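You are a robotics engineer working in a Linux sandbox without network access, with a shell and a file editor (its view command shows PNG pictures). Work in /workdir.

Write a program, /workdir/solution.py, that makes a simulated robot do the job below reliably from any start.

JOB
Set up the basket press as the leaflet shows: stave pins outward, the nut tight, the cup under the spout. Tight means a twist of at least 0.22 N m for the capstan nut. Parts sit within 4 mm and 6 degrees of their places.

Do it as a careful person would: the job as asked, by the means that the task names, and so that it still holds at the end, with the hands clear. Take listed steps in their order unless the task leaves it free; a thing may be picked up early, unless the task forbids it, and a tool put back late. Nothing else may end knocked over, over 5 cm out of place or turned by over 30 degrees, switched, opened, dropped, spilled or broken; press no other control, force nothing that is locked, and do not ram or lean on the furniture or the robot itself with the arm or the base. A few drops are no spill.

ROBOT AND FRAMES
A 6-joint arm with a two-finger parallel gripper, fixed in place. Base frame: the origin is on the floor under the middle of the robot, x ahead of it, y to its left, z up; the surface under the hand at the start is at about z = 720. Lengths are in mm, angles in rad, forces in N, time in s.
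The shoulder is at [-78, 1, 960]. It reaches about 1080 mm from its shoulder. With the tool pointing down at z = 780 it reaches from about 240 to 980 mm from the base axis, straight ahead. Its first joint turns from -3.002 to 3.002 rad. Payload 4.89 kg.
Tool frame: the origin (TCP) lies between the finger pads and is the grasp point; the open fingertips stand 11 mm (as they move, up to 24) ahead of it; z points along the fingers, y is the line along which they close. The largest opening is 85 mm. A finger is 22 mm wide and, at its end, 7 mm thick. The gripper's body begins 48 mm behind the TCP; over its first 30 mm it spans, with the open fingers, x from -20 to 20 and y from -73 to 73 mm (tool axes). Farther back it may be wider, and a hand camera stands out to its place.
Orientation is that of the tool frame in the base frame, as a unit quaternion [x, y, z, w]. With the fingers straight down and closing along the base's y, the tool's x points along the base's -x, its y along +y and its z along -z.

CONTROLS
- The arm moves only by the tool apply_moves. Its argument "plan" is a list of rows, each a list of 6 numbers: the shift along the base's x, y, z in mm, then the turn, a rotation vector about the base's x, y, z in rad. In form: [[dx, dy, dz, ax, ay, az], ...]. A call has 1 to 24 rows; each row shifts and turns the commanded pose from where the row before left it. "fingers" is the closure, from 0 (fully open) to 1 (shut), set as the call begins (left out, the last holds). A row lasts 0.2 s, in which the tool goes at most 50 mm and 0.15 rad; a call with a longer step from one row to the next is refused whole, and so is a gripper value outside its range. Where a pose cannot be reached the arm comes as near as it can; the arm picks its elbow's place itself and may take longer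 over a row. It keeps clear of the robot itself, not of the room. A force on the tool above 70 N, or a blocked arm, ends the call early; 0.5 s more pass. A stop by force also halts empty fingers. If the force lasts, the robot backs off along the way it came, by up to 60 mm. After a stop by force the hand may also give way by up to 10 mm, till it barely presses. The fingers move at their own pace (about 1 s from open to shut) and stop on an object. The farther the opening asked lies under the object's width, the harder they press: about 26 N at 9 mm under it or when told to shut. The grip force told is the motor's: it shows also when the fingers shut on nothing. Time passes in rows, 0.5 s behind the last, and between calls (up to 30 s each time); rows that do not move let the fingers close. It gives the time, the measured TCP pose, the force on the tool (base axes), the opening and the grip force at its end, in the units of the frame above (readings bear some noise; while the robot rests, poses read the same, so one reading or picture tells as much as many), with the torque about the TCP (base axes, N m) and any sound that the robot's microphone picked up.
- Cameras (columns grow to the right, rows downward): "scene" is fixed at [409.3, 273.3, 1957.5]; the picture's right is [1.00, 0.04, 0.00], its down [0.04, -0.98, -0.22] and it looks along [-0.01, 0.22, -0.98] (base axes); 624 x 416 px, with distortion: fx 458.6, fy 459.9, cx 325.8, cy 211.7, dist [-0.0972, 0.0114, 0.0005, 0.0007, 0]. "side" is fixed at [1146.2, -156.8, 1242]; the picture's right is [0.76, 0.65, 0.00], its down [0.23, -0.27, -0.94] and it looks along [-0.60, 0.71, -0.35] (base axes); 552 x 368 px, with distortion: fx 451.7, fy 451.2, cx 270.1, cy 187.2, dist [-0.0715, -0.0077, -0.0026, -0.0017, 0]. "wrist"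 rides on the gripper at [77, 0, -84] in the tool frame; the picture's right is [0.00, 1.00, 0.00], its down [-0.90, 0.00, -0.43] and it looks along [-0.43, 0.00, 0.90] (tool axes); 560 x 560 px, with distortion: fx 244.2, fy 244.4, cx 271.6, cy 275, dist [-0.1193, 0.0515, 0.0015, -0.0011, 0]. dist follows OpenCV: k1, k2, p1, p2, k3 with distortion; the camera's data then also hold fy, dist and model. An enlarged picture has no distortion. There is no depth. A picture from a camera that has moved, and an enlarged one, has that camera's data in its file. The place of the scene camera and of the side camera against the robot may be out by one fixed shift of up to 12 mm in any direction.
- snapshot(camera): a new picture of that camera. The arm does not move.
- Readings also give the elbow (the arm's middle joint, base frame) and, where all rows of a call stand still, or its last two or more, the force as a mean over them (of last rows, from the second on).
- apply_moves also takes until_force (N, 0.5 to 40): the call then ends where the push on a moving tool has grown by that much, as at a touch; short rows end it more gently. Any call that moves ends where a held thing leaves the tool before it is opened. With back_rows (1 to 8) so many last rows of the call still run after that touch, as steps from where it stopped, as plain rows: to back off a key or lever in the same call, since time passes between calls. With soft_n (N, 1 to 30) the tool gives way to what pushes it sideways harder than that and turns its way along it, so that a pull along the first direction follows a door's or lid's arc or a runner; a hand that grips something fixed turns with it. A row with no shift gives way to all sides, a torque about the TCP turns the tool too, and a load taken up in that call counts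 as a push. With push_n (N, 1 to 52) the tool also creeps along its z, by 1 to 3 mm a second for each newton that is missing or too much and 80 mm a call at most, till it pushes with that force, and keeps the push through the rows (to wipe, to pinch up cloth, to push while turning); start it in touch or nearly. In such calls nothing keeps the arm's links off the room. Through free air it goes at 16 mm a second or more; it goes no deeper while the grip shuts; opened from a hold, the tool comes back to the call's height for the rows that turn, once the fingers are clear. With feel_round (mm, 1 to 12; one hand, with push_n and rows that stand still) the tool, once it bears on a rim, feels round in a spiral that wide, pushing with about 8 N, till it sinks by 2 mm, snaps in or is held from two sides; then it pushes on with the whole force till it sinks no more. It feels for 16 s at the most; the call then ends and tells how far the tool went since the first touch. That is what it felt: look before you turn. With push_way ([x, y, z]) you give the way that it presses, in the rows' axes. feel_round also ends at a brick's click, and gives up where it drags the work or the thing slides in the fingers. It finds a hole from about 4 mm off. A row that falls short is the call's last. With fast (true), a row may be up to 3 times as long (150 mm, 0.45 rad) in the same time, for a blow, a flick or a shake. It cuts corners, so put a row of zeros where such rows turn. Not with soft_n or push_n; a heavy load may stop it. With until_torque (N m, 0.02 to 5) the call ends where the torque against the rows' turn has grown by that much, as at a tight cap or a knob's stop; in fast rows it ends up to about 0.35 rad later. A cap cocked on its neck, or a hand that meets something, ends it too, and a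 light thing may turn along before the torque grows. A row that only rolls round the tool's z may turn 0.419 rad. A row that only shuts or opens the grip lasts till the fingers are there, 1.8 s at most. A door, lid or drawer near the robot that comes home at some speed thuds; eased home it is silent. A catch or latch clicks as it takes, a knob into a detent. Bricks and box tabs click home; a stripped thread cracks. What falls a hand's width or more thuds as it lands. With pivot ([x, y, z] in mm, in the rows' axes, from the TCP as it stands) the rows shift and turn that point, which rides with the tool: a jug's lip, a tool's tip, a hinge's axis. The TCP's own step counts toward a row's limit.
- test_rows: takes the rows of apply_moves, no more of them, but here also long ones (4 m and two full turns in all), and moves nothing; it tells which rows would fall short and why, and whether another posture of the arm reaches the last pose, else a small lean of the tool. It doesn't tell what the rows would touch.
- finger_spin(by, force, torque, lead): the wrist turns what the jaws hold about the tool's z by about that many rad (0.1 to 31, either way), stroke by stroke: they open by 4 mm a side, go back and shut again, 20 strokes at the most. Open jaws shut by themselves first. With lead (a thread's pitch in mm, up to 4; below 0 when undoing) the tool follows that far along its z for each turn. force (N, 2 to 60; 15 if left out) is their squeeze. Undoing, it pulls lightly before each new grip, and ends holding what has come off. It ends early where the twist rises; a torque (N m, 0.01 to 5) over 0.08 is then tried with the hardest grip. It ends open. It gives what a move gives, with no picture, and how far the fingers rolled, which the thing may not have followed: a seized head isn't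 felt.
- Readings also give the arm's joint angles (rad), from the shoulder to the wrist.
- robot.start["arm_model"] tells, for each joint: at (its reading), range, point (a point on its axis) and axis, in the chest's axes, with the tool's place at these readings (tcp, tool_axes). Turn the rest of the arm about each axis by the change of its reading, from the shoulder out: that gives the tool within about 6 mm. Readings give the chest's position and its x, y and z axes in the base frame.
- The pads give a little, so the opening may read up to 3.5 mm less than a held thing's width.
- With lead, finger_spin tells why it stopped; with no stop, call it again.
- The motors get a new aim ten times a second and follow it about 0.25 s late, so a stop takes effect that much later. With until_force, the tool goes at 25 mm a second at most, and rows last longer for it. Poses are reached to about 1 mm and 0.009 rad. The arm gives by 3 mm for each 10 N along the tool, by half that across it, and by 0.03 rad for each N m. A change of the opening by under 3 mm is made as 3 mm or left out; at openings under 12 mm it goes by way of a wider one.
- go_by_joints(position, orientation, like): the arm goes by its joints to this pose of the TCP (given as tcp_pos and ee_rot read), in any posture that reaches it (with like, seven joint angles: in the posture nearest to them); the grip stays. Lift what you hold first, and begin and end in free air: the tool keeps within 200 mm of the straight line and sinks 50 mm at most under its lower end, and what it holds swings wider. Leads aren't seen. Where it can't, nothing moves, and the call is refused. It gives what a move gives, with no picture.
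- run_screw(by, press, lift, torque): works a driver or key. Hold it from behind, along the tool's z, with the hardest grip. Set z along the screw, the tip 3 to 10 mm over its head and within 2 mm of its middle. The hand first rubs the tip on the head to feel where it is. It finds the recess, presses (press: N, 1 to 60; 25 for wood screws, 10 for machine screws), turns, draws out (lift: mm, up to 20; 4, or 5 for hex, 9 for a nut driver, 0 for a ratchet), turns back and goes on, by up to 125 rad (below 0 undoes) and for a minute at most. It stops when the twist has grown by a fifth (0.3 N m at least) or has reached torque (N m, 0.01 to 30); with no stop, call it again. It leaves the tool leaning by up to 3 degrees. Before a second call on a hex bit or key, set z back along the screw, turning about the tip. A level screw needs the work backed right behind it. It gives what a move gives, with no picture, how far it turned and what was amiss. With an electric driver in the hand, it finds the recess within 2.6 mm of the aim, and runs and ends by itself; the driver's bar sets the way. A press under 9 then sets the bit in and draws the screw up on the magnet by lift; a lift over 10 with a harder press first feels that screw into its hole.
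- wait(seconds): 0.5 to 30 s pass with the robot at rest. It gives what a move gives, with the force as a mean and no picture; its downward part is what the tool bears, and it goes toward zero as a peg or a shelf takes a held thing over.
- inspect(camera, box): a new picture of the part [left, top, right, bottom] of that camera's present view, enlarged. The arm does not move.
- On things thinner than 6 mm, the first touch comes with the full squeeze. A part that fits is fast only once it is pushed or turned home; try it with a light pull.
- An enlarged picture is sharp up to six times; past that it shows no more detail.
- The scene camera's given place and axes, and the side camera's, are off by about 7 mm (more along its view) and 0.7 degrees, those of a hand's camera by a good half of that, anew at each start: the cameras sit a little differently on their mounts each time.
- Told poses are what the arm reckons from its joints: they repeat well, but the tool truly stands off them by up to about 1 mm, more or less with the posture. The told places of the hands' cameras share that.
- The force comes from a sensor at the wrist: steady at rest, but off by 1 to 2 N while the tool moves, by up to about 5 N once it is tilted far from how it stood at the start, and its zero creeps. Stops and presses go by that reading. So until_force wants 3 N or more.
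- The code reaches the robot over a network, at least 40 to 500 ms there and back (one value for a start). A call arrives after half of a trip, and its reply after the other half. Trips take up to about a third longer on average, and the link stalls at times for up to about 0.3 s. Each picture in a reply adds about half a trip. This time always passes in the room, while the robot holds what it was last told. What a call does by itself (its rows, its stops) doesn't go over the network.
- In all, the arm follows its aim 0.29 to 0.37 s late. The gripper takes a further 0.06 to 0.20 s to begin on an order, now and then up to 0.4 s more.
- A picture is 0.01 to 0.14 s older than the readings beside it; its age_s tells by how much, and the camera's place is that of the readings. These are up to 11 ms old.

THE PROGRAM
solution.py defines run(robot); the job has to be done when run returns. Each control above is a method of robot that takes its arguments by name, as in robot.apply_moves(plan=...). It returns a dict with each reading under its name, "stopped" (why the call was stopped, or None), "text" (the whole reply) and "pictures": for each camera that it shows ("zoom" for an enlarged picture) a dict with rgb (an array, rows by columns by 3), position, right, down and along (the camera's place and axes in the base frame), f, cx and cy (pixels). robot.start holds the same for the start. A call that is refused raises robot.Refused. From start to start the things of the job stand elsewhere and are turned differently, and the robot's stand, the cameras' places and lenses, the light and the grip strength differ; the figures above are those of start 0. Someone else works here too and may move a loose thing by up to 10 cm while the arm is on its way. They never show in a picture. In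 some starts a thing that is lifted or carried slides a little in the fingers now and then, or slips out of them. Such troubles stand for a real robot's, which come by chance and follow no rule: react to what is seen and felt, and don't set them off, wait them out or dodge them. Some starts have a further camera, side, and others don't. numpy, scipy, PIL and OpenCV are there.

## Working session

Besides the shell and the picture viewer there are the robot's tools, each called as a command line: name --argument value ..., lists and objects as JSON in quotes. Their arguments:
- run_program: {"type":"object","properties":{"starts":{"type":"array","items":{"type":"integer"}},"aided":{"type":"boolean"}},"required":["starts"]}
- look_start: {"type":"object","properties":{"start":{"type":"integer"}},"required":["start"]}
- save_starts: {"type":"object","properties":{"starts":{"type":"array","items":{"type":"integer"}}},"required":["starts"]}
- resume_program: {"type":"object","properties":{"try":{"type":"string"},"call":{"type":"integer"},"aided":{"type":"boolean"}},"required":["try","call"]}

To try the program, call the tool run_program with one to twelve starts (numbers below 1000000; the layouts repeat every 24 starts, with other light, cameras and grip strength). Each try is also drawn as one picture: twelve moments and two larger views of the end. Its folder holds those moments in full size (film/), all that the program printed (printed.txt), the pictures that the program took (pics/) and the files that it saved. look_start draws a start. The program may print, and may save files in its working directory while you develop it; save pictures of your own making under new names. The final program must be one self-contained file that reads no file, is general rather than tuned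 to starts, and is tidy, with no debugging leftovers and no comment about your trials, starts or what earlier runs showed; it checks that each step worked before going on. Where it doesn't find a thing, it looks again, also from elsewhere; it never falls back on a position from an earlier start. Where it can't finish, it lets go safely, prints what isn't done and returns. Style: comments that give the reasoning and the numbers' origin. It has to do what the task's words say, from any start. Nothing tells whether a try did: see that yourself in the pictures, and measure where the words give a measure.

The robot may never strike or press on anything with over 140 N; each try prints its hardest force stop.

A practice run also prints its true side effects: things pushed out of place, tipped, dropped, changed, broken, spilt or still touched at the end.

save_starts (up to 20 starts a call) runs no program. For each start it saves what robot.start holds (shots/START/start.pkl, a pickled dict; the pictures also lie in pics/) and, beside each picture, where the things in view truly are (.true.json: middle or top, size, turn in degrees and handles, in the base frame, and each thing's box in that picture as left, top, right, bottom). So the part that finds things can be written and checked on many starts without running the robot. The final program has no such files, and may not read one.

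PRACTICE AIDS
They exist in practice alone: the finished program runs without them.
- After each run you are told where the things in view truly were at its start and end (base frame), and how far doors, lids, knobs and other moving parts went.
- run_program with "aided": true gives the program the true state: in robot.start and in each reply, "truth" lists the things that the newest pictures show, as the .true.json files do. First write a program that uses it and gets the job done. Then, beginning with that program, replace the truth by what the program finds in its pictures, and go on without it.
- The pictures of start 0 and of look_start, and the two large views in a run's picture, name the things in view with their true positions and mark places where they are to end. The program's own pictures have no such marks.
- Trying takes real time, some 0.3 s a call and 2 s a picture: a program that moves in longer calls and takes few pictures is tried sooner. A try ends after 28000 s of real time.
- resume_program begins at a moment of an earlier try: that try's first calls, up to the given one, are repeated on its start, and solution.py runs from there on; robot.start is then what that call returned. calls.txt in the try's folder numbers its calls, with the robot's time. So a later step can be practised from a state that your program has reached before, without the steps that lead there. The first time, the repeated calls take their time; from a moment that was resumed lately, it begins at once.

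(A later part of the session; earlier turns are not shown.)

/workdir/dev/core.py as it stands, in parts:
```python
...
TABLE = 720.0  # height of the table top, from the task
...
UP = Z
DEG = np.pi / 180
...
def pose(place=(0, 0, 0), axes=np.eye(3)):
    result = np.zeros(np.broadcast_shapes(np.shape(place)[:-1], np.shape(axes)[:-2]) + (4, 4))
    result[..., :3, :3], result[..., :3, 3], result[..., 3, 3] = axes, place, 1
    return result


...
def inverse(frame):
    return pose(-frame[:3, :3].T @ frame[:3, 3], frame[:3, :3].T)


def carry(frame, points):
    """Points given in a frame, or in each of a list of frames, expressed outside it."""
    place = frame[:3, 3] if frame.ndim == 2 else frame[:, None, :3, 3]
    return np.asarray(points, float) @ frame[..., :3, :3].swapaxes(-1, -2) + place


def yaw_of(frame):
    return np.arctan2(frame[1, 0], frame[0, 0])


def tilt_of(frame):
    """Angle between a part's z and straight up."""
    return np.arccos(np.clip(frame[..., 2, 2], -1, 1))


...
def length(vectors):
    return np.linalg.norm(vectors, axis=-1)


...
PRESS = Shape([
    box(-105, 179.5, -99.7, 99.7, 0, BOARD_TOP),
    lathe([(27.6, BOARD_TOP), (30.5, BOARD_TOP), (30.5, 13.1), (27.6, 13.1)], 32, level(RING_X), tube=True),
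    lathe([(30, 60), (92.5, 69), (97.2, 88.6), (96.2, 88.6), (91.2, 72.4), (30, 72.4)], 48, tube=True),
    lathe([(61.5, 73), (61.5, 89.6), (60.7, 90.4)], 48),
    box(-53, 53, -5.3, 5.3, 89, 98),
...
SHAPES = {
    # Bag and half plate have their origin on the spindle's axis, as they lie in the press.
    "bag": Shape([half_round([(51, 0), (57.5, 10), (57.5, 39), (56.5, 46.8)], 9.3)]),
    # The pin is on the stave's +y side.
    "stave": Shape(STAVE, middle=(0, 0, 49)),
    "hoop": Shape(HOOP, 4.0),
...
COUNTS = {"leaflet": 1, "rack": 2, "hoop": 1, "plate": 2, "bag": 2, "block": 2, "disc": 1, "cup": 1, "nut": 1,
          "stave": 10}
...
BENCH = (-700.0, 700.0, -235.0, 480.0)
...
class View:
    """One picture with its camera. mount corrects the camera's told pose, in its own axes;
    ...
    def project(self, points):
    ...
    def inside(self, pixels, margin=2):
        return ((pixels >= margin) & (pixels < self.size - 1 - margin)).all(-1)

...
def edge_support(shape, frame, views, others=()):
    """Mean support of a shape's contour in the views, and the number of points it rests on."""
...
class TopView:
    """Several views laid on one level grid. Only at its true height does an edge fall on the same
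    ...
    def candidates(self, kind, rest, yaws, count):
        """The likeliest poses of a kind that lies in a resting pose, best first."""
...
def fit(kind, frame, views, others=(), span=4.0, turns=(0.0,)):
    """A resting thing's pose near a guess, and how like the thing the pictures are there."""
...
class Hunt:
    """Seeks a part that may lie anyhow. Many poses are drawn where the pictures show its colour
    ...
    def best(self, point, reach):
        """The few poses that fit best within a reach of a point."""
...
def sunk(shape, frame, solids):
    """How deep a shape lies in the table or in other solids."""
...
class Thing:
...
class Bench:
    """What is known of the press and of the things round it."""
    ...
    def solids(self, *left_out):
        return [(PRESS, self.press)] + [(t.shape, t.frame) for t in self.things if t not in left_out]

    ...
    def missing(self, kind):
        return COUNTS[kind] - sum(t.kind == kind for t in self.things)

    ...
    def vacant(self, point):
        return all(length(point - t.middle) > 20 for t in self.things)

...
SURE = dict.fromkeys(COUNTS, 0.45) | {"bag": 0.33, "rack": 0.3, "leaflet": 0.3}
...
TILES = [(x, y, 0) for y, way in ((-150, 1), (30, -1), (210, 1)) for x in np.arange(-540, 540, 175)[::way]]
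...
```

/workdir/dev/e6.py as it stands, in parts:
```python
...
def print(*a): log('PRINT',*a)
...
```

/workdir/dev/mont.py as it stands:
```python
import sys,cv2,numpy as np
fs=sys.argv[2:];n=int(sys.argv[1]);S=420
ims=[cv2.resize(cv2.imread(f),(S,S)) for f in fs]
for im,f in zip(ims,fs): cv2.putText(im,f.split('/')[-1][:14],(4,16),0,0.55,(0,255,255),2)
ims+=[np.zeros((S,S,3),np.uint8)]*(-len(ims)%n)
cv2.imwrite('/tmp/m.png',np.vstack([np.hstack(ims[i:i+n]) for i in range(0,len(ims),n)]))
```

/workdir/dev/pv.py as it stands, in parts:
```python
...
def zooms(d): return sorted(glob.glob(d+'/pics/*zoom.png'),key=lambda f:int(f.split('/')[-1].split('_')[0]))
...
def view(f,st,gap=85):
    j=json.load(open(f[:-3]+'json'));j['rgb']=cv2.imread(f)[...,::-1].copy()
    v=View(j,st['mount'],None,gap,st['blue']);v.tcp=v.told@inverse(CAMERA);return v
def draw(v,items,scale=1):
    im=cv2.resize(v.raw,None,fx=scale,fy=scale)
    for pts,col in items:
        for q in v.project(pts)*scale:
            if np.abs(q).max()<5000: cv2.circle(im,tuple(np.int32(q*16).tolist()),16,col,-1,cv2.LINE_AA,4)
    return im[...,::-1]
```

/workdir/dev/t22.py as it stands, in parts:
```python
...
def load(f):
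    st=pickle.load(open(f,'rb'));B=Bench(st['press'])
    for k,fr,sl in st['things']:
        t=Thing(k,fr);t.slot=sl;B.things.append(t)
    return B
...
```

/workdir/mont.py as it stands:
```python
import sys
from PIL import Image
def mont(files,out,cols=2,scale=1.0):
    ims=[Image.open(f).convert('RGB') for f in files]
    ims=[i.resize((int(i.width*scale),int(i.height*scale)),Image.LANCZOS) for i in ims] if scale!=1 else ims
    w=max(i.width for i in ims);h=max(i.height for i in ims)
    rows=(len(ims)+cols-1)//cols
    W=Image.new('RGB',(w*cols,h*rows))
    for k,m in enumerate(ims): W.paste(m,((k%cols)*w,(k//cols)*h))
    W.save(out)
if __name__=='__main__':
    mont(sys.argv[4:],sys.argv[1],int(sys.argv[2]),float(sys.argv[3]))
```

View /workdir/runs/036_start37/film.png

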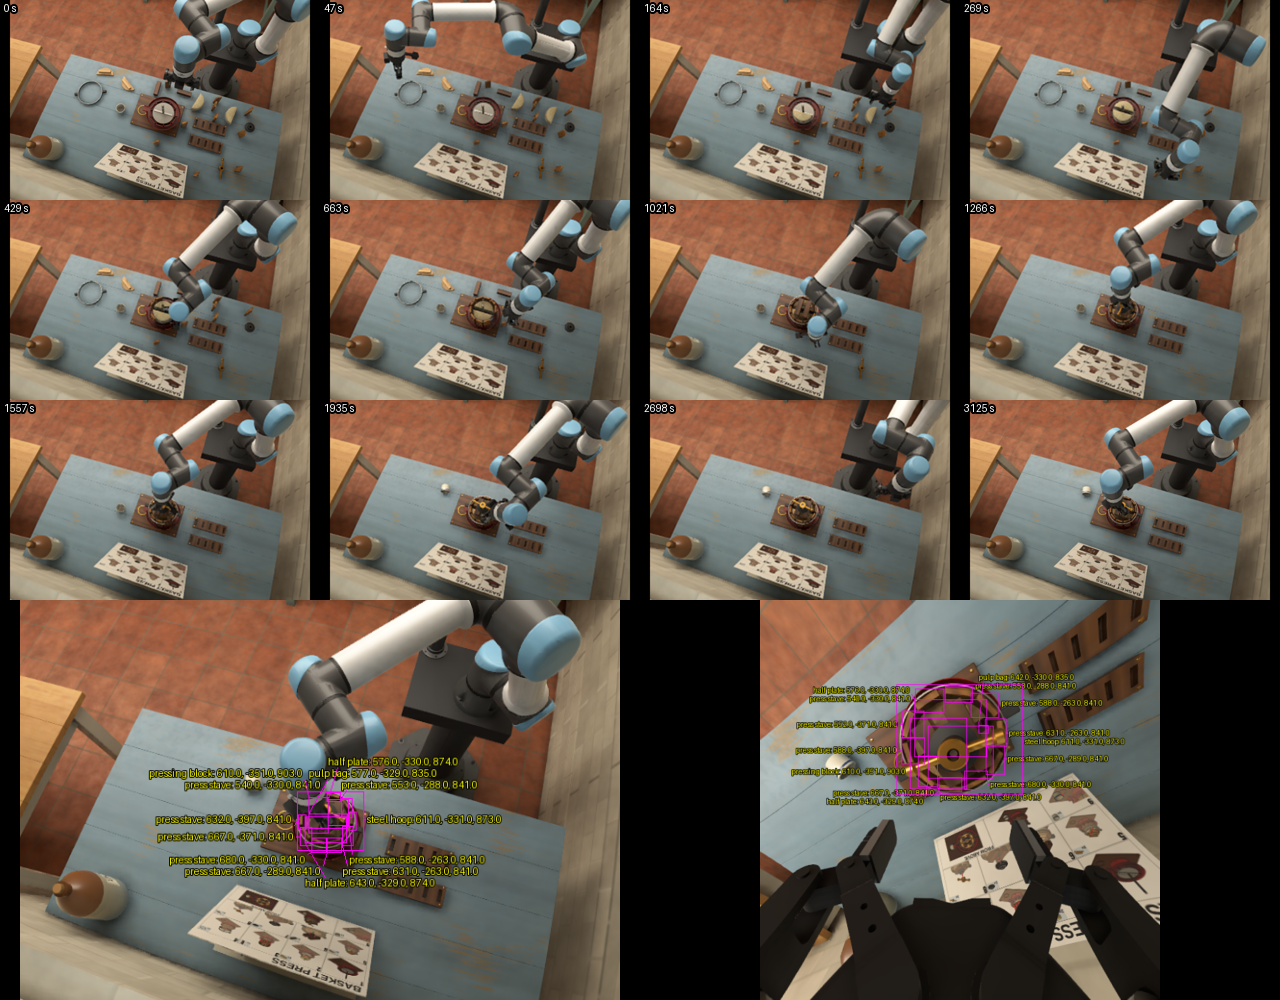

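```bash
cd /workdir/runs/036_start37; python3 ../../dev/mont.py 3 v087* v088* v089* v091* v101* v116*; awk '/^\[1274\]/{f=1} /^\[1600\]/{f=0} f' log.txt | cut -c1-150 | awk 'NR<14 || NR%6==0 || /1[56][5-9][0-9]\]/' | head -50
```

```text
[1274]      rows t=1460 24 None {'until_torque': 0.13} -> [ -0.03  -0.77 252.4 ] F [-3.38  1.19  0.25] T [0.23, 0.1, 0.06] gap 29.6 
[1274]    stroke False [  0.74   0.13 217.77   0.    -0.   -94.77]
[1286]    twist 0.007 gap 44.4
[1288]      rows t=1482 3 0 {} -> [  0.07   0.33 252.9 ] F [-0.49 -1.12  0.49] T [-0.1, 0.04, 0.06] gap 29.6 
[1294]      rows t=1486 24 None {'until_torque': 0.13} -> [ -0.73   0.03 252.6 ] F [0.  1.1 0.3] T [0.03, 0.13, 0.08] gap 29.6 stopped in row 16: the 
[1308]    twist 0.263 gap 29.6
[1334]    twist 0.163 gap 29.6
[1349]    twist 0.160 gap 29.6
[1364]    twist 0.200 gap 29.6
[1378]    twist 0.212 gap 29.6
[1393]    twist 0.222 gap 29.9
[1407]    twist 0.265 gap 29.9
[1420]    twist 0.247 gap 29.9
[1494]    twist 0.170 gap 31.6
[1553]    twist 0.340 gap 32.0
[1553]    stroke True [  0.41   0.1  217.1    0.    -0.   -95.02]
[1556] STEP cup call 820 t 1615.7 MB 411
[1559] PICK cup [258.28  34.27  21.1 ] tilt 0 lean 22 pad [ 0.  0. 30.] w 54.5 70.5 call 820
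[1564]    fit cup moved [ 0.08  0.72 -0.    0.   -0.    2.78] score 0.81 v087
[1569]      rows t=1634 3 0 {} -> [256.06  32.94  38.9 ] F [ 0.97 -0.41  1.26] T [0.08, 0.17, 0.0] gap 0.0 
[1572] PRINT Trying again: the cup isn't between the fingers as planned.
[1572] REVIEW [258.3   34.99  21.1 ] call 829
[1599]    seek cup [274.95 120.92  27.89] tilt 167 score 0.53 v088
[1599] STEP cup call 844 t 1670.4 MB 411
```

View /tmp/m.png

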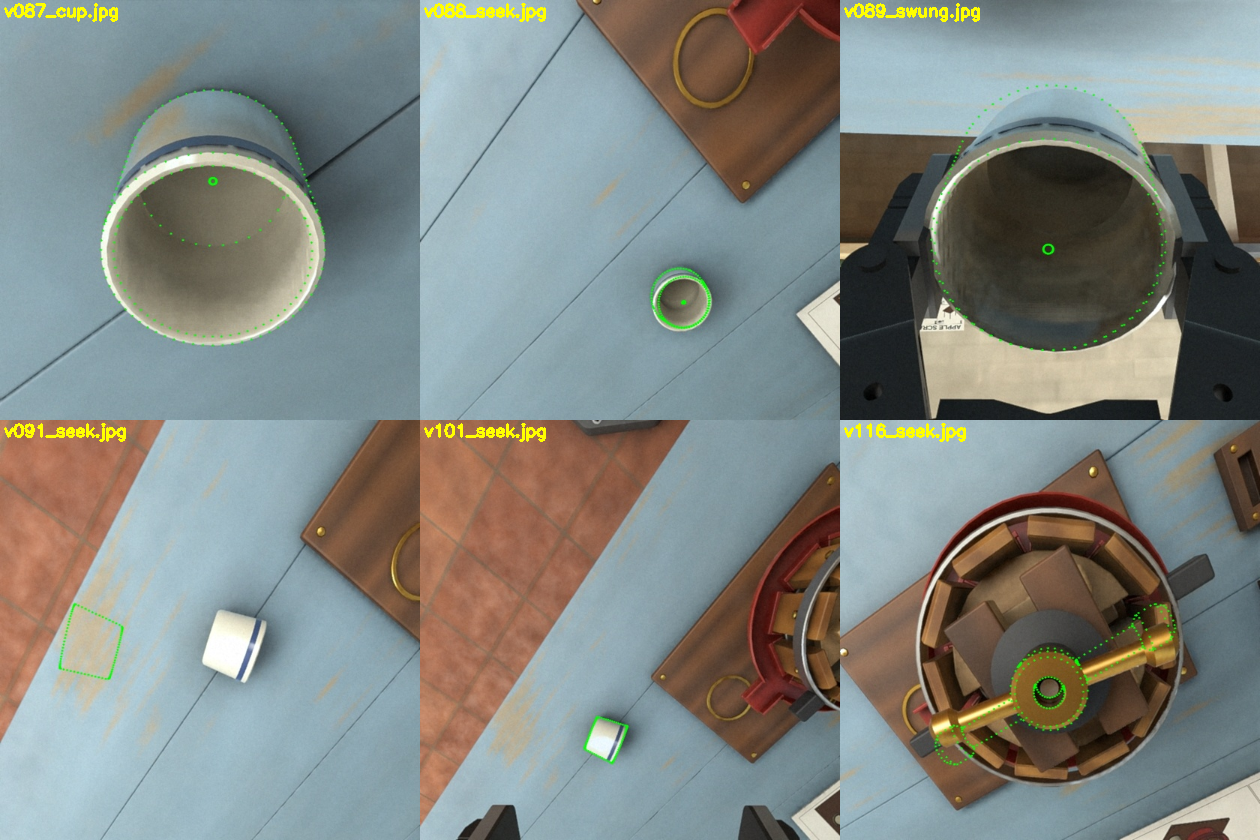

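```bash
cd /workdir
cat dev/pv.py; ls runs/036_start37/pics | sed -n 1,8p; ls runs/036_start37/pics | wc -l; sed -n 828,846p runs/036_start37/calls.txt | cut -c1-200; sed -n 1,75p dev/src/40_vision.py
```

```text
from t22 import *
import json,glob
def zooms(d): return sorted(glob.glob(d+'/pics/*zoom.png'),key=lambda f:int(f.split('/')[-1].split('_')[0]))
def zoom_of(d,call):
    cs=[int(l.split()[0]) for l in open(d+'/calls.txt') if l.split()[-1]=='inspect'];return zooms(d)[cs.index(call)]
def view(f,st,gap=85):
    j=json.load(open(f[:-3]+'json'));j['rgb']=cv2.imread(f)[...,::-1].copy()
    v=View(j,st['mount'],None,gap,st['blue']);v.tcp=v.told@inverse(CAMERA);return v
def draw(v,items,scale=1):
    im=cv2.resize(v.raw,None,fx=scale,fy=scale)
    for pts,col in items:
        for q in v.project(pts)*scale:
            if np.abs(q).max()<5000: cv2.circle(im,tuple(np.int32(q*16).tolist()),16,col,-1,cv2.LINE_AA,4)
    return im[...,::-1]
000_scene.json
000_scene.png
000_side.json
000_side.png
000_wrist.json
000_wrist.png
001_scene.json
001_scene.png
986
828 1638.1 s apply_moves
829 1639.6 s apply_moves
830 1645.4 s apply_moves
831 1647.3 s apply_moves
832 1647.6 s inspect
833 1650.9 s apply_moves
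834 1651.2 s inspect
835 1654.3 s apply_moves
836 1654.5 s inspect
837 1657.6 s apply_moves
838 1657.9 s inspect
839 1661.0 s apply_moves
840 1661.3 s inspect
841 1664.6 s apply_moves
842 1664.9 s inspect
843 1670.4 s apply_moves
844 1670.7 s inspect
845 1678.6 s apply_moves
846 1679.7 s apply_moves
# ------------------------------------------------------------------------------------ vision

def edge_field(rgb, floor=None):
    """Edges as a field of doubled angles, near length 1 on a clear edge whatever its contrast."""
    gx, gy = (cv2.Sobel(rgb, cv2.CV_32F, *order, scale=1 / 8) for order in ((1, 0), (0, 1)))
    xx, yy, xy = (gx * gx).sum(2), (gy * gy).sum(2), (gx * gy).sum(2)
    floor = floor or max(16.0, 9 * float(np.median(xx + yy)))  # three times the noise, 4 levels at least
    return np.dstack([xx - yy, 2 * xy]) / (xx + yy + floor)[..., None]


def doubled_angle(normals):
    return np.c_[normals[:, 0] ** 2 - normals[:, 1] ** 2, 2 * normals[:, 0] * normals[:, 1]]


class View:
    """One picture with its camera. mount corrects the camera's told pose, in its own axes;
    blue is the table's colour as this camera sees it."""

    def __init__(self, picture, mount=None, tcp=None, gap=FULL_GAP, blue=(0, 0)):
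        left, _, right = np.linalg.svd(np.c_[picture["right"], picture["down"], picture["along"]])
        self.told = pose(picture["position"], left @ right)
        self.mount = np.eye(4) if mount is None else mount
        self.tcp, self.gap, self.blue = tcp, gap, blue
        self.focal = np.array([picture["f"], picture.get("fy", picture["f"])])
        self.centre = np.array([picture["cx"], picture["cy"]])
        self.distortion = np.array(picture.get("dist", np.zeros(5)), float)
        self.raw = np.asarray(picture["rgb"])
        self.size = np.array(self.raw.shape[1::-1])

    def rgb(self):
        return cv2.GaussianBlur(np.float32(self.raw), (0, 0), 0.8)

    def tinted(self, blue):
        self.blue = blue
        self.__dict__.pop("hue", None)
        return self

    @property
    def camera(self):
        return self.told @ self.mount

    @property
    def eye(self):
        return self.camera[:3, 3]

    def project(self, points):
        seen = carry(inverse(self.camera), points)
        flat = seen[..., :2] / np.maximum(seen[..., 2:], 1e-3)
        if self.distortion.any():
            k1, k2, p1, p2, _ = self.distortion
            x, y = np.clip(flat[..., 0], -1.6, 1.6), np.clip(flat[..., 1], -1.6, 1.6)
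            r2 = x * x + y * y
            gain = 1 + k1 * r2 + k2 * r2 * r2
            flat = np.stack([x * gain + 2 * p1 * x * y + p2 * (r2 + 2 * x * x),
                             y * gain + p1 * (r2 + 2 * y * y) + 2 * p2 * x * y], -1)
        return flat * self.focal + self.centre

    def inside(self, pixels, margin=2):
        return ((pixels >= margin) & (pixels < self.size - 1 - margin)).all(-1)

    def scale(self, point):
        """Pixels for each mm at a point."""
        return self.focal[0] / max(carry(inverse(self.camera), point)[2], 30.0)

    @staticmethod
    def read(image, pixels):
        """Values of an image between its pixels; 0 outside it."""
        x, y = (np.atleast_2d(np.clip(pixels[..., k], -9, 9999).astype(np.float32)) for k in (0, 1))
        values = cv2.remap(image, x, y, cv2.INTER_LINEAR) if x.size else np.zeros(0)
        return values.reshape(pixels.shape[:-1] + image.shape[2:])

    def grain(self):
        return edge_field(self.rgb)
```

```bash
cd /workdir; ls runs/*/state_*_review.pkl | awk -F/ '{print $2}' | uniq -c | tr '\n' ';'; echo; grep -h "seek" runs/0[23]*/log.txt | awk '{print $4=="" ? $3 : ($2=="seek"?$3:$4)}' | sort | uniq -c; df -h /workdir | tail -1; cat dev/dd.py; cat > dev/t41.py <<'E'
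from pv import *
def review_views(d,call):
    f=d+'/state_%04d_review.pkl'%call;st=pickle.load(open(f,'rb'));B=load(f)
    cs=[int(l.split()[0]) for l in open(d+'/calls.txt') if l.split()[-1]=='inspect'];z=zooms(d)
    vs=[view(z[i],st) for i in [i for i,c in enumerate(cs) if c>call][:7]]
    return B,vs,np.array(st['doubts'][-1]),st
if __name__=='__main__':
  for call in (829,860,917):
    B,vs,p,st=review_views('../runs/036_start37',call);P=B.press
    p=p*(1,1,0)+(TABLE+30)*UP
    for seed in range(3):
        t0=time.time();h=Hunt('cup',vs,B.solids(),seed);g=h.best(p,190)
        print(call,[(carry(inverse(P)@f,SHAPES['cup'].middle).round().tolist(),round(tilt_of(f)/DEG)) for f in g],'%.1f'%(time.time()-t0))
    im=np.hstack([np.vstack([cv2.resize(v.raw[...,::-1],(280,280)),cv2.cvtColor(np.uint8(127*(c+1)),cv2.COLOR_GRAY2BGR)]) for v,c in list(zip(vs,h.colours))[::2]])
    cv2.imwrite('/tmp/h%d.png'%call,im)
  cv2.imwrite('/tmp/m.png',np.vstack([cv2.imread('/tmp/h%d.png'%c) for c in (829,917)]))
E
cd dev; python3 t41.py
```

```text
      1 015_start0;      2 019_start2;      3 019_start4;      2 019_start5;      8 019_start7;      1 020_start1;     14 020_start10;     32 020_start12;      1 020_start13;      2 020_start14;     32 020_start15;     48 020_start16;      1 020_start3;      2 020_start6;      1 020_start8;     29 020_start9;     30 025_start17;      2 025_start9;      2 028_start16;      1 029_start17;      2 030_start20;     11 030_start22;      2 030_start35;      5 030_start36;      7 031_start36;      1 032_start36;      1 033_start36;      1 035_start31;      6 035_start32;      1 035_start34;      7 035_start40;      8 035_start41;      6 036_start25;      6 036_start26;     30 036_start27;      3 036_start29;     28 036_start37;
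     36 bag
     55 block
    131 cup
      7 disc
     24 hoop
     30 nut
     36 plate
    143 stave
/dev/vda        252G  7.1G   75G   9% /
from sv import *
import glob
def loadd(f):
    d=pickle.load(open(f,'rb'));V=[]
    for x in d['views']:
        v=View.__new__(View);v.__dict__.update(x);V.append(v)
    B=Bench(d['press'])
    for k,fr,sl in d['things']:
        t=Thing(k,fr);t.slot=sl;B.things.append(t)
    return d,B,V
FILES=sorted(glob.glob('/workdir/runs/016_start*/drop_*.pkl'))
def draw(v,items):
    im=v.raw.copy()
    for shape,frame,col in items:
        o=Outline(v,shape,frame)
        for q in v.project(carry(frame,o.points)): cv2.circle(im,tuple(np.int32(q*16).tolist()),14,col,-1,cv2.LINE_AA,4)
    return im
if __name__=='__main__':
    d,B,V=loadd(FILES[int(sys.argv[1])]);print(FILES[int(sys.argv[1])],[v.size for v in V],[np.round(v.eye-carry(d['at'],SHAPES[d['kind']].middle)) for v in V],d['truth'][:2])
    sheet([cv2.resize(v.raw,(420,420),interpolation=cv2.INTER_AREA) for v in V],'/tmp/a.png',4)
829 [([276.0, 123.0, 34.0], 113), ([274.0, 120.0, 35.0], 67), ([276.0, 122.0, 37.0], 117)] 2.8
829 [([279.0, 122.0, 26.0], 13), ([278.0, 120.0, 24.0], 8), ([277.0, 124.0, 35.0], 121)] 2.6
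829 [([274.0, 122.0, 29.0], 166), ([276.0, 122.0, 37.0], 114), ([274.0, 121.0, 38.0], 107)] 2.8
860 [([349.0, -203.0, 29.0], 73), ([362.0, -197.0, 27.0], 87), ([343.0, -204.0, 28.0], 77)] 2.8
860 [([345.0, -203.0, 29.0], 74), ([347.0, -203.0, 28.0], 75), ([347.0, -203.0, 28.0], 78)] 2.7
860 [([341.0, -203.0, 29.0], 73), ([359.0, -196.0, 26.0], 84), ([349.0, -204.0, 29.0], 73)] 2.7
917 [([342.0, -201.0, 30.0], 68), ([354.0, -199.0, 29.0], 71), ([359.0, -196.0, 26.0], 83)] 2.9
917 [([347.0, -202.0, 29.0], 71), ([358.0, -198.0, 28.0], 80), ([342.0, -203.0, 28.0], 74)] 2.6
917 [([348.0, -201.0, 30.0], 69), ([343.0, -203.0, 29.0], 72), ([362.0, -195.0, 26.0], 84)] 2.6
```

View /tmp/m.png

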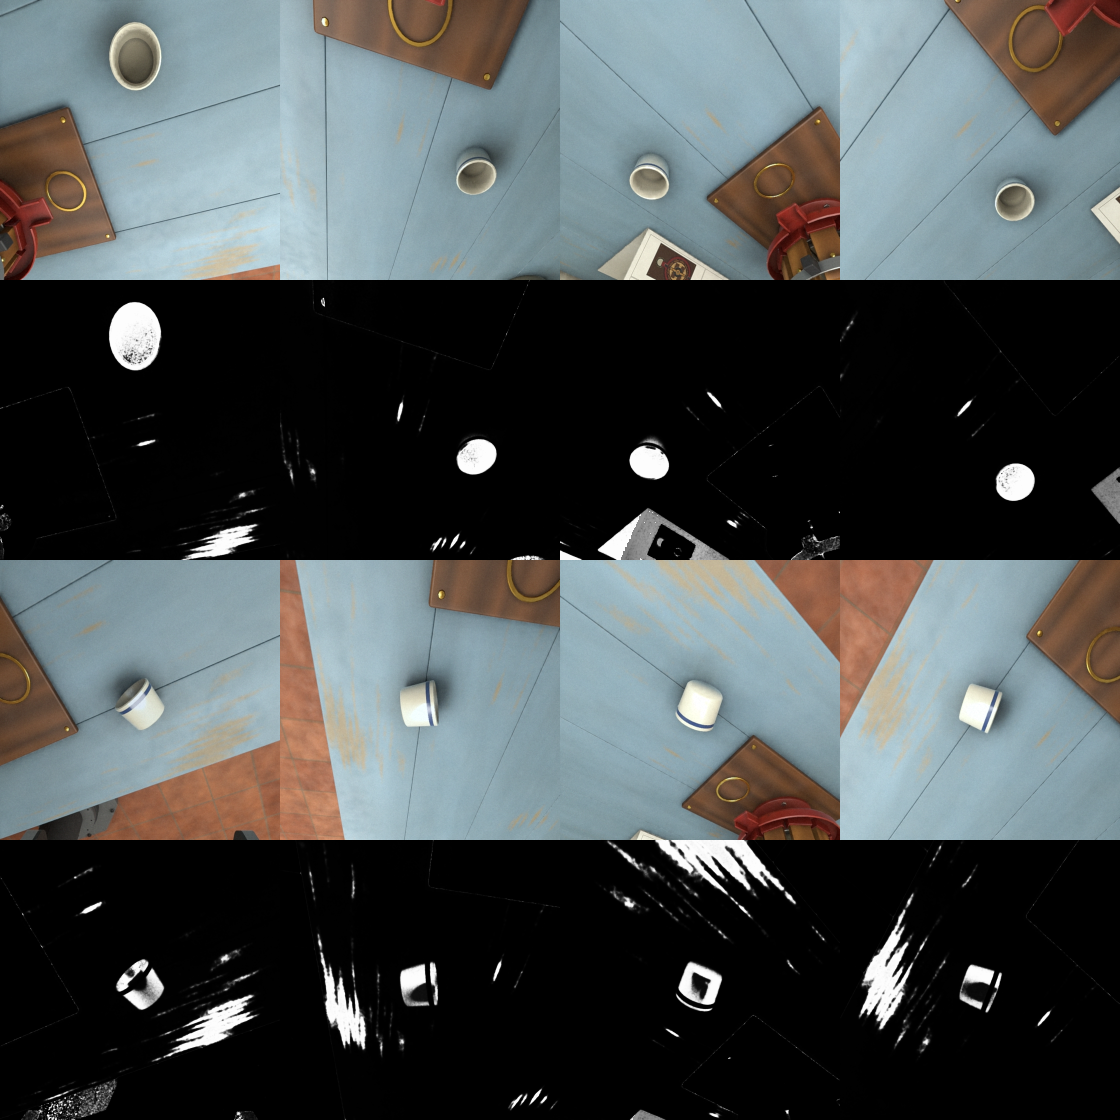

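```bash
cd /workdir/dev; cat > t42.py <<'E'
from pv import *
import os
def survey(d):
    f=sorted(glob.glob(d+'/state_00*_bag.pkl'))[0];st=pickle.load(open(f,'rb'))
    cs=[int(l.split()[0]) for l in open(d+'/calls.txt') if l.split()[-1]=='inspect'];z=zooms(d)
    idx=[i for i,c in enumerate(cs) if c<=st['call']][-len(TILES):]
    return st,[view(z[i],st) for i in idx]
if __name__=='__main__':
  for d in sys.argv[1:]:
    st,vs=survey(d);P=st['press'];B=Bench(P)
    top=TopView(vs,P,(BENCH[0]+20,BENCH[1]-20,BENCH[2]-10,BENCH[3]-60));out=[]
    for kind in COUNTS:
        shape=SHAPES[kind];rest=pose(-shape.middle*(1,1,0))
        yaws={"rack":[0],"leaflet":np.arange(-14,15),"disc":[0],"cup":[0]}.get(kind)
        step=np.clip(250/shape.radius,3,10)
        yaws=np.arange(0,360 if kind in("bag","plate","stave") else 180,step) if yaws is None else yaws
        found=[];turns=np.array([-.5,0,.5])*step*DEG
        for rank,(_,fr) in enumerate(top.candidates(kind,rest,np.array(yaws)*DEG,COUNTS[kind]+3)):
            if B.vacant(carry(fr,shape.middle)):
                f,s=fit(kind,fr,vs,B.solids(),3.0,turns);m=carry(f,shape.middle)
                near=sorted((v for v in vs if v.inside(v.project(m),10)),key=lambda v:length(v.eye-m))[:5]
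                found.append((s,rank,edge_support(shape,f,near,B.solids())[1]/shape.crease.sum(),f))
        acc=[];rej=[]
        for s,rank,c,f in sorted(found,key=lambda e:-e[0]):
            t=Thing(kind,f)
            if not B.vacant(t.middle) or sunk(shape,f,[(PRESS,P)])>=4: continue
            if B.missing(kind) and s>SURE[kind]: B.things.append(t);acc.append((s,rank,c))
            else: rej.append((s,rank,c))
        a=np.array(acc).reshape(-1,3);r=rej[0] if rej else (0,0,0)
        out.append('%s %.2f/%d/%.1f|%.2f/%.1f'%(kind[:3],a[:,0].min(initial=9),a[:,1].max(initial=-1),a[:,2].min(initial=9),r[0],r[2]))
    print(d[-11:],' '.join(out),flush=True)
E
(python3 t42.py ../runs/036_start* > /tmp/a.txt 2>&1 & python3 t42.py ../runs/035_start* > /tmp/b.txt 2>&1; wait); cat /tmp/a.txt /tmp/b.txt
```

```text
036_start25 lea 0.87/0/0.8|0.55/0.7 rac 0.79/1/1.9|0.57/2.3 hoo 0.75/0/2.2|0.00/0.0 pla 0.79/1/2.0|0.42/2.4 bag 0.71/1/2.4|0.31/2.4 blo 0.78/1/1.0|0.42/1.8 dis 0.69/0/1.7|0.29/0.4 cup 0.73/0/2.5|0.20/1.2 nut 0.60/0/2.6|0.09/2.5 sta 0.71/9/0.9|0.13/1.8
036_start26 lea 0.33/1/0.6|0.28/0.6 rac 0.82/1/2.3|0.00/0.0 hoo 0.81/0/2.2|0.00/0.0 pla 0.59/1/2.5|0.25/2.0 bag 0.81/1/2.0|0.34/2.1 blo 0.79/1/1.8|0.00/0.0 dis 0.76/0/2.0|0.16/2.1 cup 0.77/0/2.4|0.21/1.2 nut 0.72/0/2.6|0.12/2.5 sta 0.68/9/1.0|0.08/1.8
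036_start27 lea 0.84/0/0.6|0.61/0.5 rac 0.74/1/2.2|0.00/0.0 hoo 0.66/0/2.0|0.00/0.0 pla 0.78/1/2.0|0.20/2.0 bag 0.77/1/2.4|0.38/2.2 blo 0.64/1/1.5|0.00/0.0 dis 0.96/2/0.0|0.72/1.9 cup 0.72/0/2.5|0.27/1.0 nut 0.60/0/2.5|0.06/2.7 sta 0.61/9/0.9|0.12/1.3
036_start28 lea 0.78/0/0.4|0.53/0.4 rac 0.84/1/1.9|0.00/0.0 hoo 0.77/0/2.2|0.00/0.0 pla 0.77/1/2.0|0.30/2.0 bag 0.76/1/1.1|0.32/1.5 blo 0.77/1/1.5|0.48/1.8 dis 0.75/0/1.7|0.63/0.2 cup 0.68/0/2.2|0.39/0.3 nut 0.59/0/2.5|0.07/2.5 sta 0.72/9/1.3|0.13/1.6
036_start29 lea 0.73/0/0.6|0.47/0.6 rac 0.79/1/1.9|0.00/0.0 hoo 0.80/0/2.1|0.00/0.0 pla 0.74/1/2.0|0.30/2.0 bag 0.82/1/2.4|0.43/1.9 blo 0.76/1/2.1|0.00/0.0 dis 0.74/0/1.8|0.52/0.3 cup 0.76/0/2.6|0.31/1.1 nut 0.64/0/2.5|0.08/2.1 sta 0.73/9/1.3|0.12/1.5
036_start30 lea 0.80/1/0.4|0.64/0.4 rac 0.74/1/1.9|0.61/2.0 hoo 0.81/0/2.0|0.00/0.0 pla 0.81/1/2.3|0.25/2.4 bag 0.78/1/2.3|0.34/2.3 blo 0.71/1/1.6|0.31/2.0 dis 0.78/0/2.2|0.17/2.0 cup 0.70/0/2.4|0.24/1.3 nut 0.67/0/2.5|0.08/2.5 sta 0.73/9/1.3|0.14/1.9
036_start37 lea 0.79/0/0.6|0.62/0.4 rac 0.76/1/1.9|0.00/0.0 hoo 0.72/0/2.2|0.27/2.2 pla 0.75/1/2.2|0.19/2.4 bag 0.73/1/2.3|0.34/2.0 blo 0.70/1/1.3|0.00/0.0 dis 0.69/0/1.7|0.12/2.1 cup 0.72/0/2.4|0.28/1.1 nut 0.62/0/2.6|0.10/2.6 sta 0.51/9/1.0|0.11/1.4
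036_start38 lea 0.77/0/0.4|0.60/0.6 rac 0.81/1/1.9|0.00/0.0 hoo 0.81/0/2.2|0.39/2.3 pla 0.79/1/2.3|0.29/2.4 bag 0.82/1/1.3|0.00/0.0 blo 0.78/1/1.6|0.41/1.8 dis 0.78/0/2.0|0.18/2.1 cup 0.77/0/2.5|0.37/1.0 nut 0.66/0/2.6|0.12/2.5 sta 0.69/9/1.3|0.06/2.1
035_start24 lea 0.89/0/0.6|0.61/0.6 rac 0.77/1/1.9|0.00/0.0 hoo 0.77/0/2.1|0.00/0.0 pla 0.80/1/1.9|0.39/2.0 bag 0.80/1/2.0|0.42/1.9 blo 0.73/1/1.3|0.00/0.0 dis 0.73/0/2.0|0.32/0.4 cup 0.74/0/2.5|0.00/0.0 nut 0.69/0/2.4|0.11/2.1 sta 0.73/9/1.4|0.14/1.3
035_start31 lea 0.72/0/0.4|0.56/0.4 rac 0.77/1/2.1|0.00/0.0 hoo 0.74/0/1.9|0.00/0.0 pla 0.77/1/1.4|0.31/2.4 bag 0.80/1/1.5|0.38/1.8 blo 0.76/1/1.4|0.34/1.5 dis 0.77/0/2.0|0.25/0.5 cup 0.73/0/2.4|0.39/0.9 nut 0.59/0/2.5|0.08/2.5 sta 0.64/9/1.8|0.14/1.9
035_start32 lea 0.66/0/0.6|0.60/0.4 rac 0.79/1/2.2|0.00/0.0 hoo 0.77/0/2.3|0.00/0.0 pla 0.78/1/2.0|0.00/0.0 bag 0.77/1/1.9|0.34/1.9 blo 0.72/1/1.7|0.00/0.0 dis 0.76/0/1.8|0.15/2.0 cup 0.74/0/2.6|0.34/0.7 nut 0.63/0/2.7|0.07/2.4 sta 0.68/9/1.0|0.04/1.9
035_start33 lea 0.76/1/0.5|0.57/0.6 rac 0.76/1/2.2|0.00/0.0 hoo 0.80/0/2.1|0.00/0.0 pla 0.77/1/2.0|0.23/2.0 bag 0.81/1/1.4|0.00/0.0 blo 0.80/1/0.9|0.00/0.0 dis 0.75/0/2.1|0.18/2.0 cup 0.69/0/2.2|0.36/1.0 nut 0.66/0/2.5|0.08/2.2 sta 0.58/9/1.0|0.15/1.4
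035_start34 lea 0.89/0/0.6|0.59/0.6 rac 0.75/1/2.2|0.00/0.0 hoo 0.72/0/2.0|0.00/0.0 pla 0.79/1/2.4|0.00/0.0 bag 0.78/1/1.5|0.37/1.8 blo 0.74/1/1.6|0.00/0.0 dis 0.67/0/1.7|0.43/0.3 cup 0.65/0/2.1|0.44/0.2 nut 0.65/0/2.7|0.07/2.6 sta 0.64/9/1.3|0.03/1.7
035_start39 lea 0.71/1/0.4|0.62/0.4 rac 0.67/1/2.1|0.00/0.0 hoo 0.74/0/2.0|0.00/0.0 pla 0.78/1/1.9|0.40/1.9 bag 0.71/1/1.8|0.38/1.8 blo 0.72/1/1.3|0.33/1.4 dis 0.67/0/2.1|0.03/0.7 cup 0.68/0/2.3|0.34/0.9 nut 0.65/0/2.6|0.08/2.5 sta 0.57/9/1.4|0.07/2.4
035_start40 lea 0.86/0/0.4|0.46/0.6 rac 0.65/1/1.9|0.00/0.0 hoo 0.68/0/2.1|0.00/0.0 pla 0.76/1/2.3|0.31/2.3 bag 0.73/1/2.1|0.42/2.1 blo 0.60/1/1.9|0.38/1.8 dis 0.62/0/2.1|0.41/0.3 cup 0.72/0/2.4|0.25/0.4 nut 0.62/0/2.5|0.10/2.4 sta 0.59/9/1.3|-0.00/1.6
035_start41 lea 0.79/0/0.7|0.61/0.5 rac 0.75/1/1.9|0.00/0.0 hoo 0.78/0/2.3|0.00/0.0 pla 0.82/1/2.2|0.00/0.0 bag 0.82/1/1.5|0.39/2.4 blo 0.84/1/1.9|0.43/2.3 dis 0.76/0/1.7|0.63/0.1 cup 0.71/0/2.3|0.32/0.1 nut 0.66/0/2.1|0.12/2.1 sta 0.65/9/1.2|0.10/1.3
```

```bash
cd /workdir/dev; cat > t43.py <<'E'
from pv import *
ims=[]
for d in sys.argv[1:]:
    f=sorted(glob.glob(d+'/state_00*_bag.pkl'))[0];B=load(f);P=B.press
    j=json.load(open(d+'/pics/000_scene.json'));j['rgb']=cv2.imread(d+'/pics/000_scene.png')[...,::-1].copy();v=View(j)
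    L=[t for t in B.things if t.kind=='leaflet']
    if not L: print(d,'no leaflet');continue
    t=L[0];l=inverse(P)@t.frame;print(d[-11:],l[:2,3],round(yaw_of(l)/DEG,1),end='; ')
    im=np.ascontiguousarray(draw(v,[(carry(t.frame,t.shape.edge),(0,255,0))],1));c=np.int32(v.project(t.middle))
    im=cv2.copyMakeBorder(im,200,200,200,200,0);im=im[c[1]+80:c[1]+320,c[0]+80:c[0]+320].copy()
    cv2.putText(im,d[-11:],(4,14),0,.5,(0,255,255));ims.append(im)
while len(ims)%5: ims.append(ims[0]*0)
cv2.imwrite('/tmp/m.png',np.vstack([np.hstack(ims[i:i+5]) for i in range(0,len(ims),5)]))
E
python3 t43.py ../runs/03[56]_start* ../runs/030_start*
```

```text
035_start24 [110.85 220.99] -5.9; 035_start31 [101.68 234.28] -4.6; 035_start32 [-74.49 225.18] -1.1; 035_start33 [ 36.26 230.06] 0.8; 035_start34 [107.83 242.3 ] -5.9; 035_start39 [-35.34 235.01] 2.2; 035_start40 [-67.91 241.77] 2.2; 035_start41 [114.9 213.3] 9.2; 036_start25 [ 66.71 253.43] -0.1; 036_start26 [ 14.94 255.  ] 6.1; 036_start27 [123.33 223.69] -1.9; 036_start28 [-31.99 231.59] -6.0; 036_start29 [-15.39 210.61] -3.9; 036_start30 [ 11.48 247.31] 1.9; 036_start37 [ -2.62 229.51] -0.8; 036_start38 [ 48.1  233.61] -2.0; 030_start18 [  2.39 243.86] 5.0; 030_start19 [ 15.41 235.07] 4.8; 030_start20 [ 91.65 218.1 ] -4.2; 030_start21 [-72.3  220.24] -3.3; 030_start22 [-41.68 246.57] -1.6; 030_start23 [-76.02 229.28] -12.3; 030_start35 [  6.34 241.87] 2.4; Traceback (most recent call last):
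  File "/workdir/dev/t43.py", line 4, in <module>
    f=sorted(glob.glob(d+'/state_00*_bag.pkl'))[0];B=load(f);P=B.press
      ~~~~~~~~~~~~~~~~~~~~~~~~~~~~~~~~~~~~~~~~~^^^
IndexError: list index out of range
```

View /tmp/m.png

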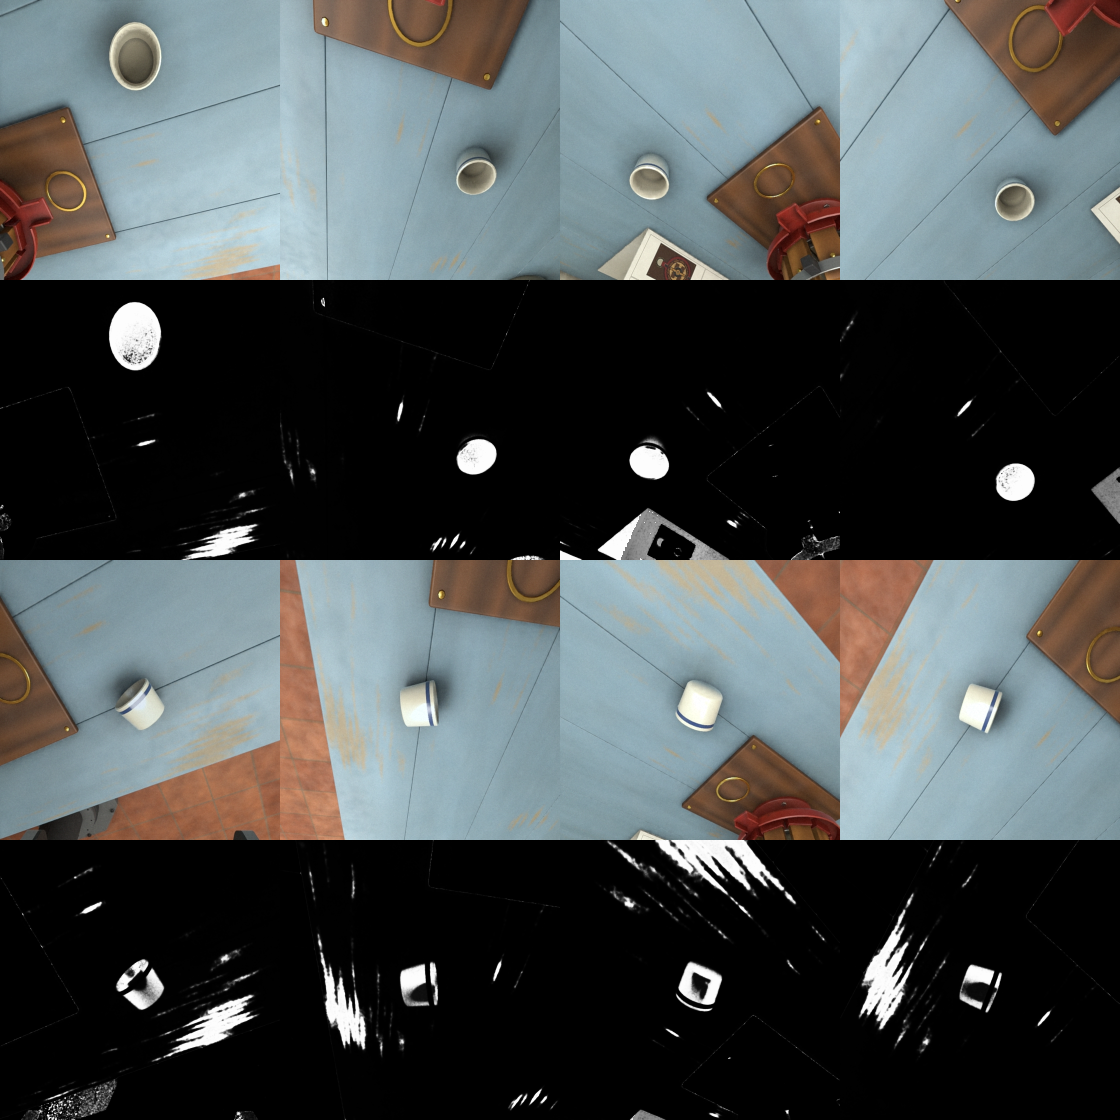

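```bash
cd /workdir/dev; python3 t43.py ../runs/03[56]_start* ../runs/030_start2[0-3] >/dev/null
```

```text
(no output)
```

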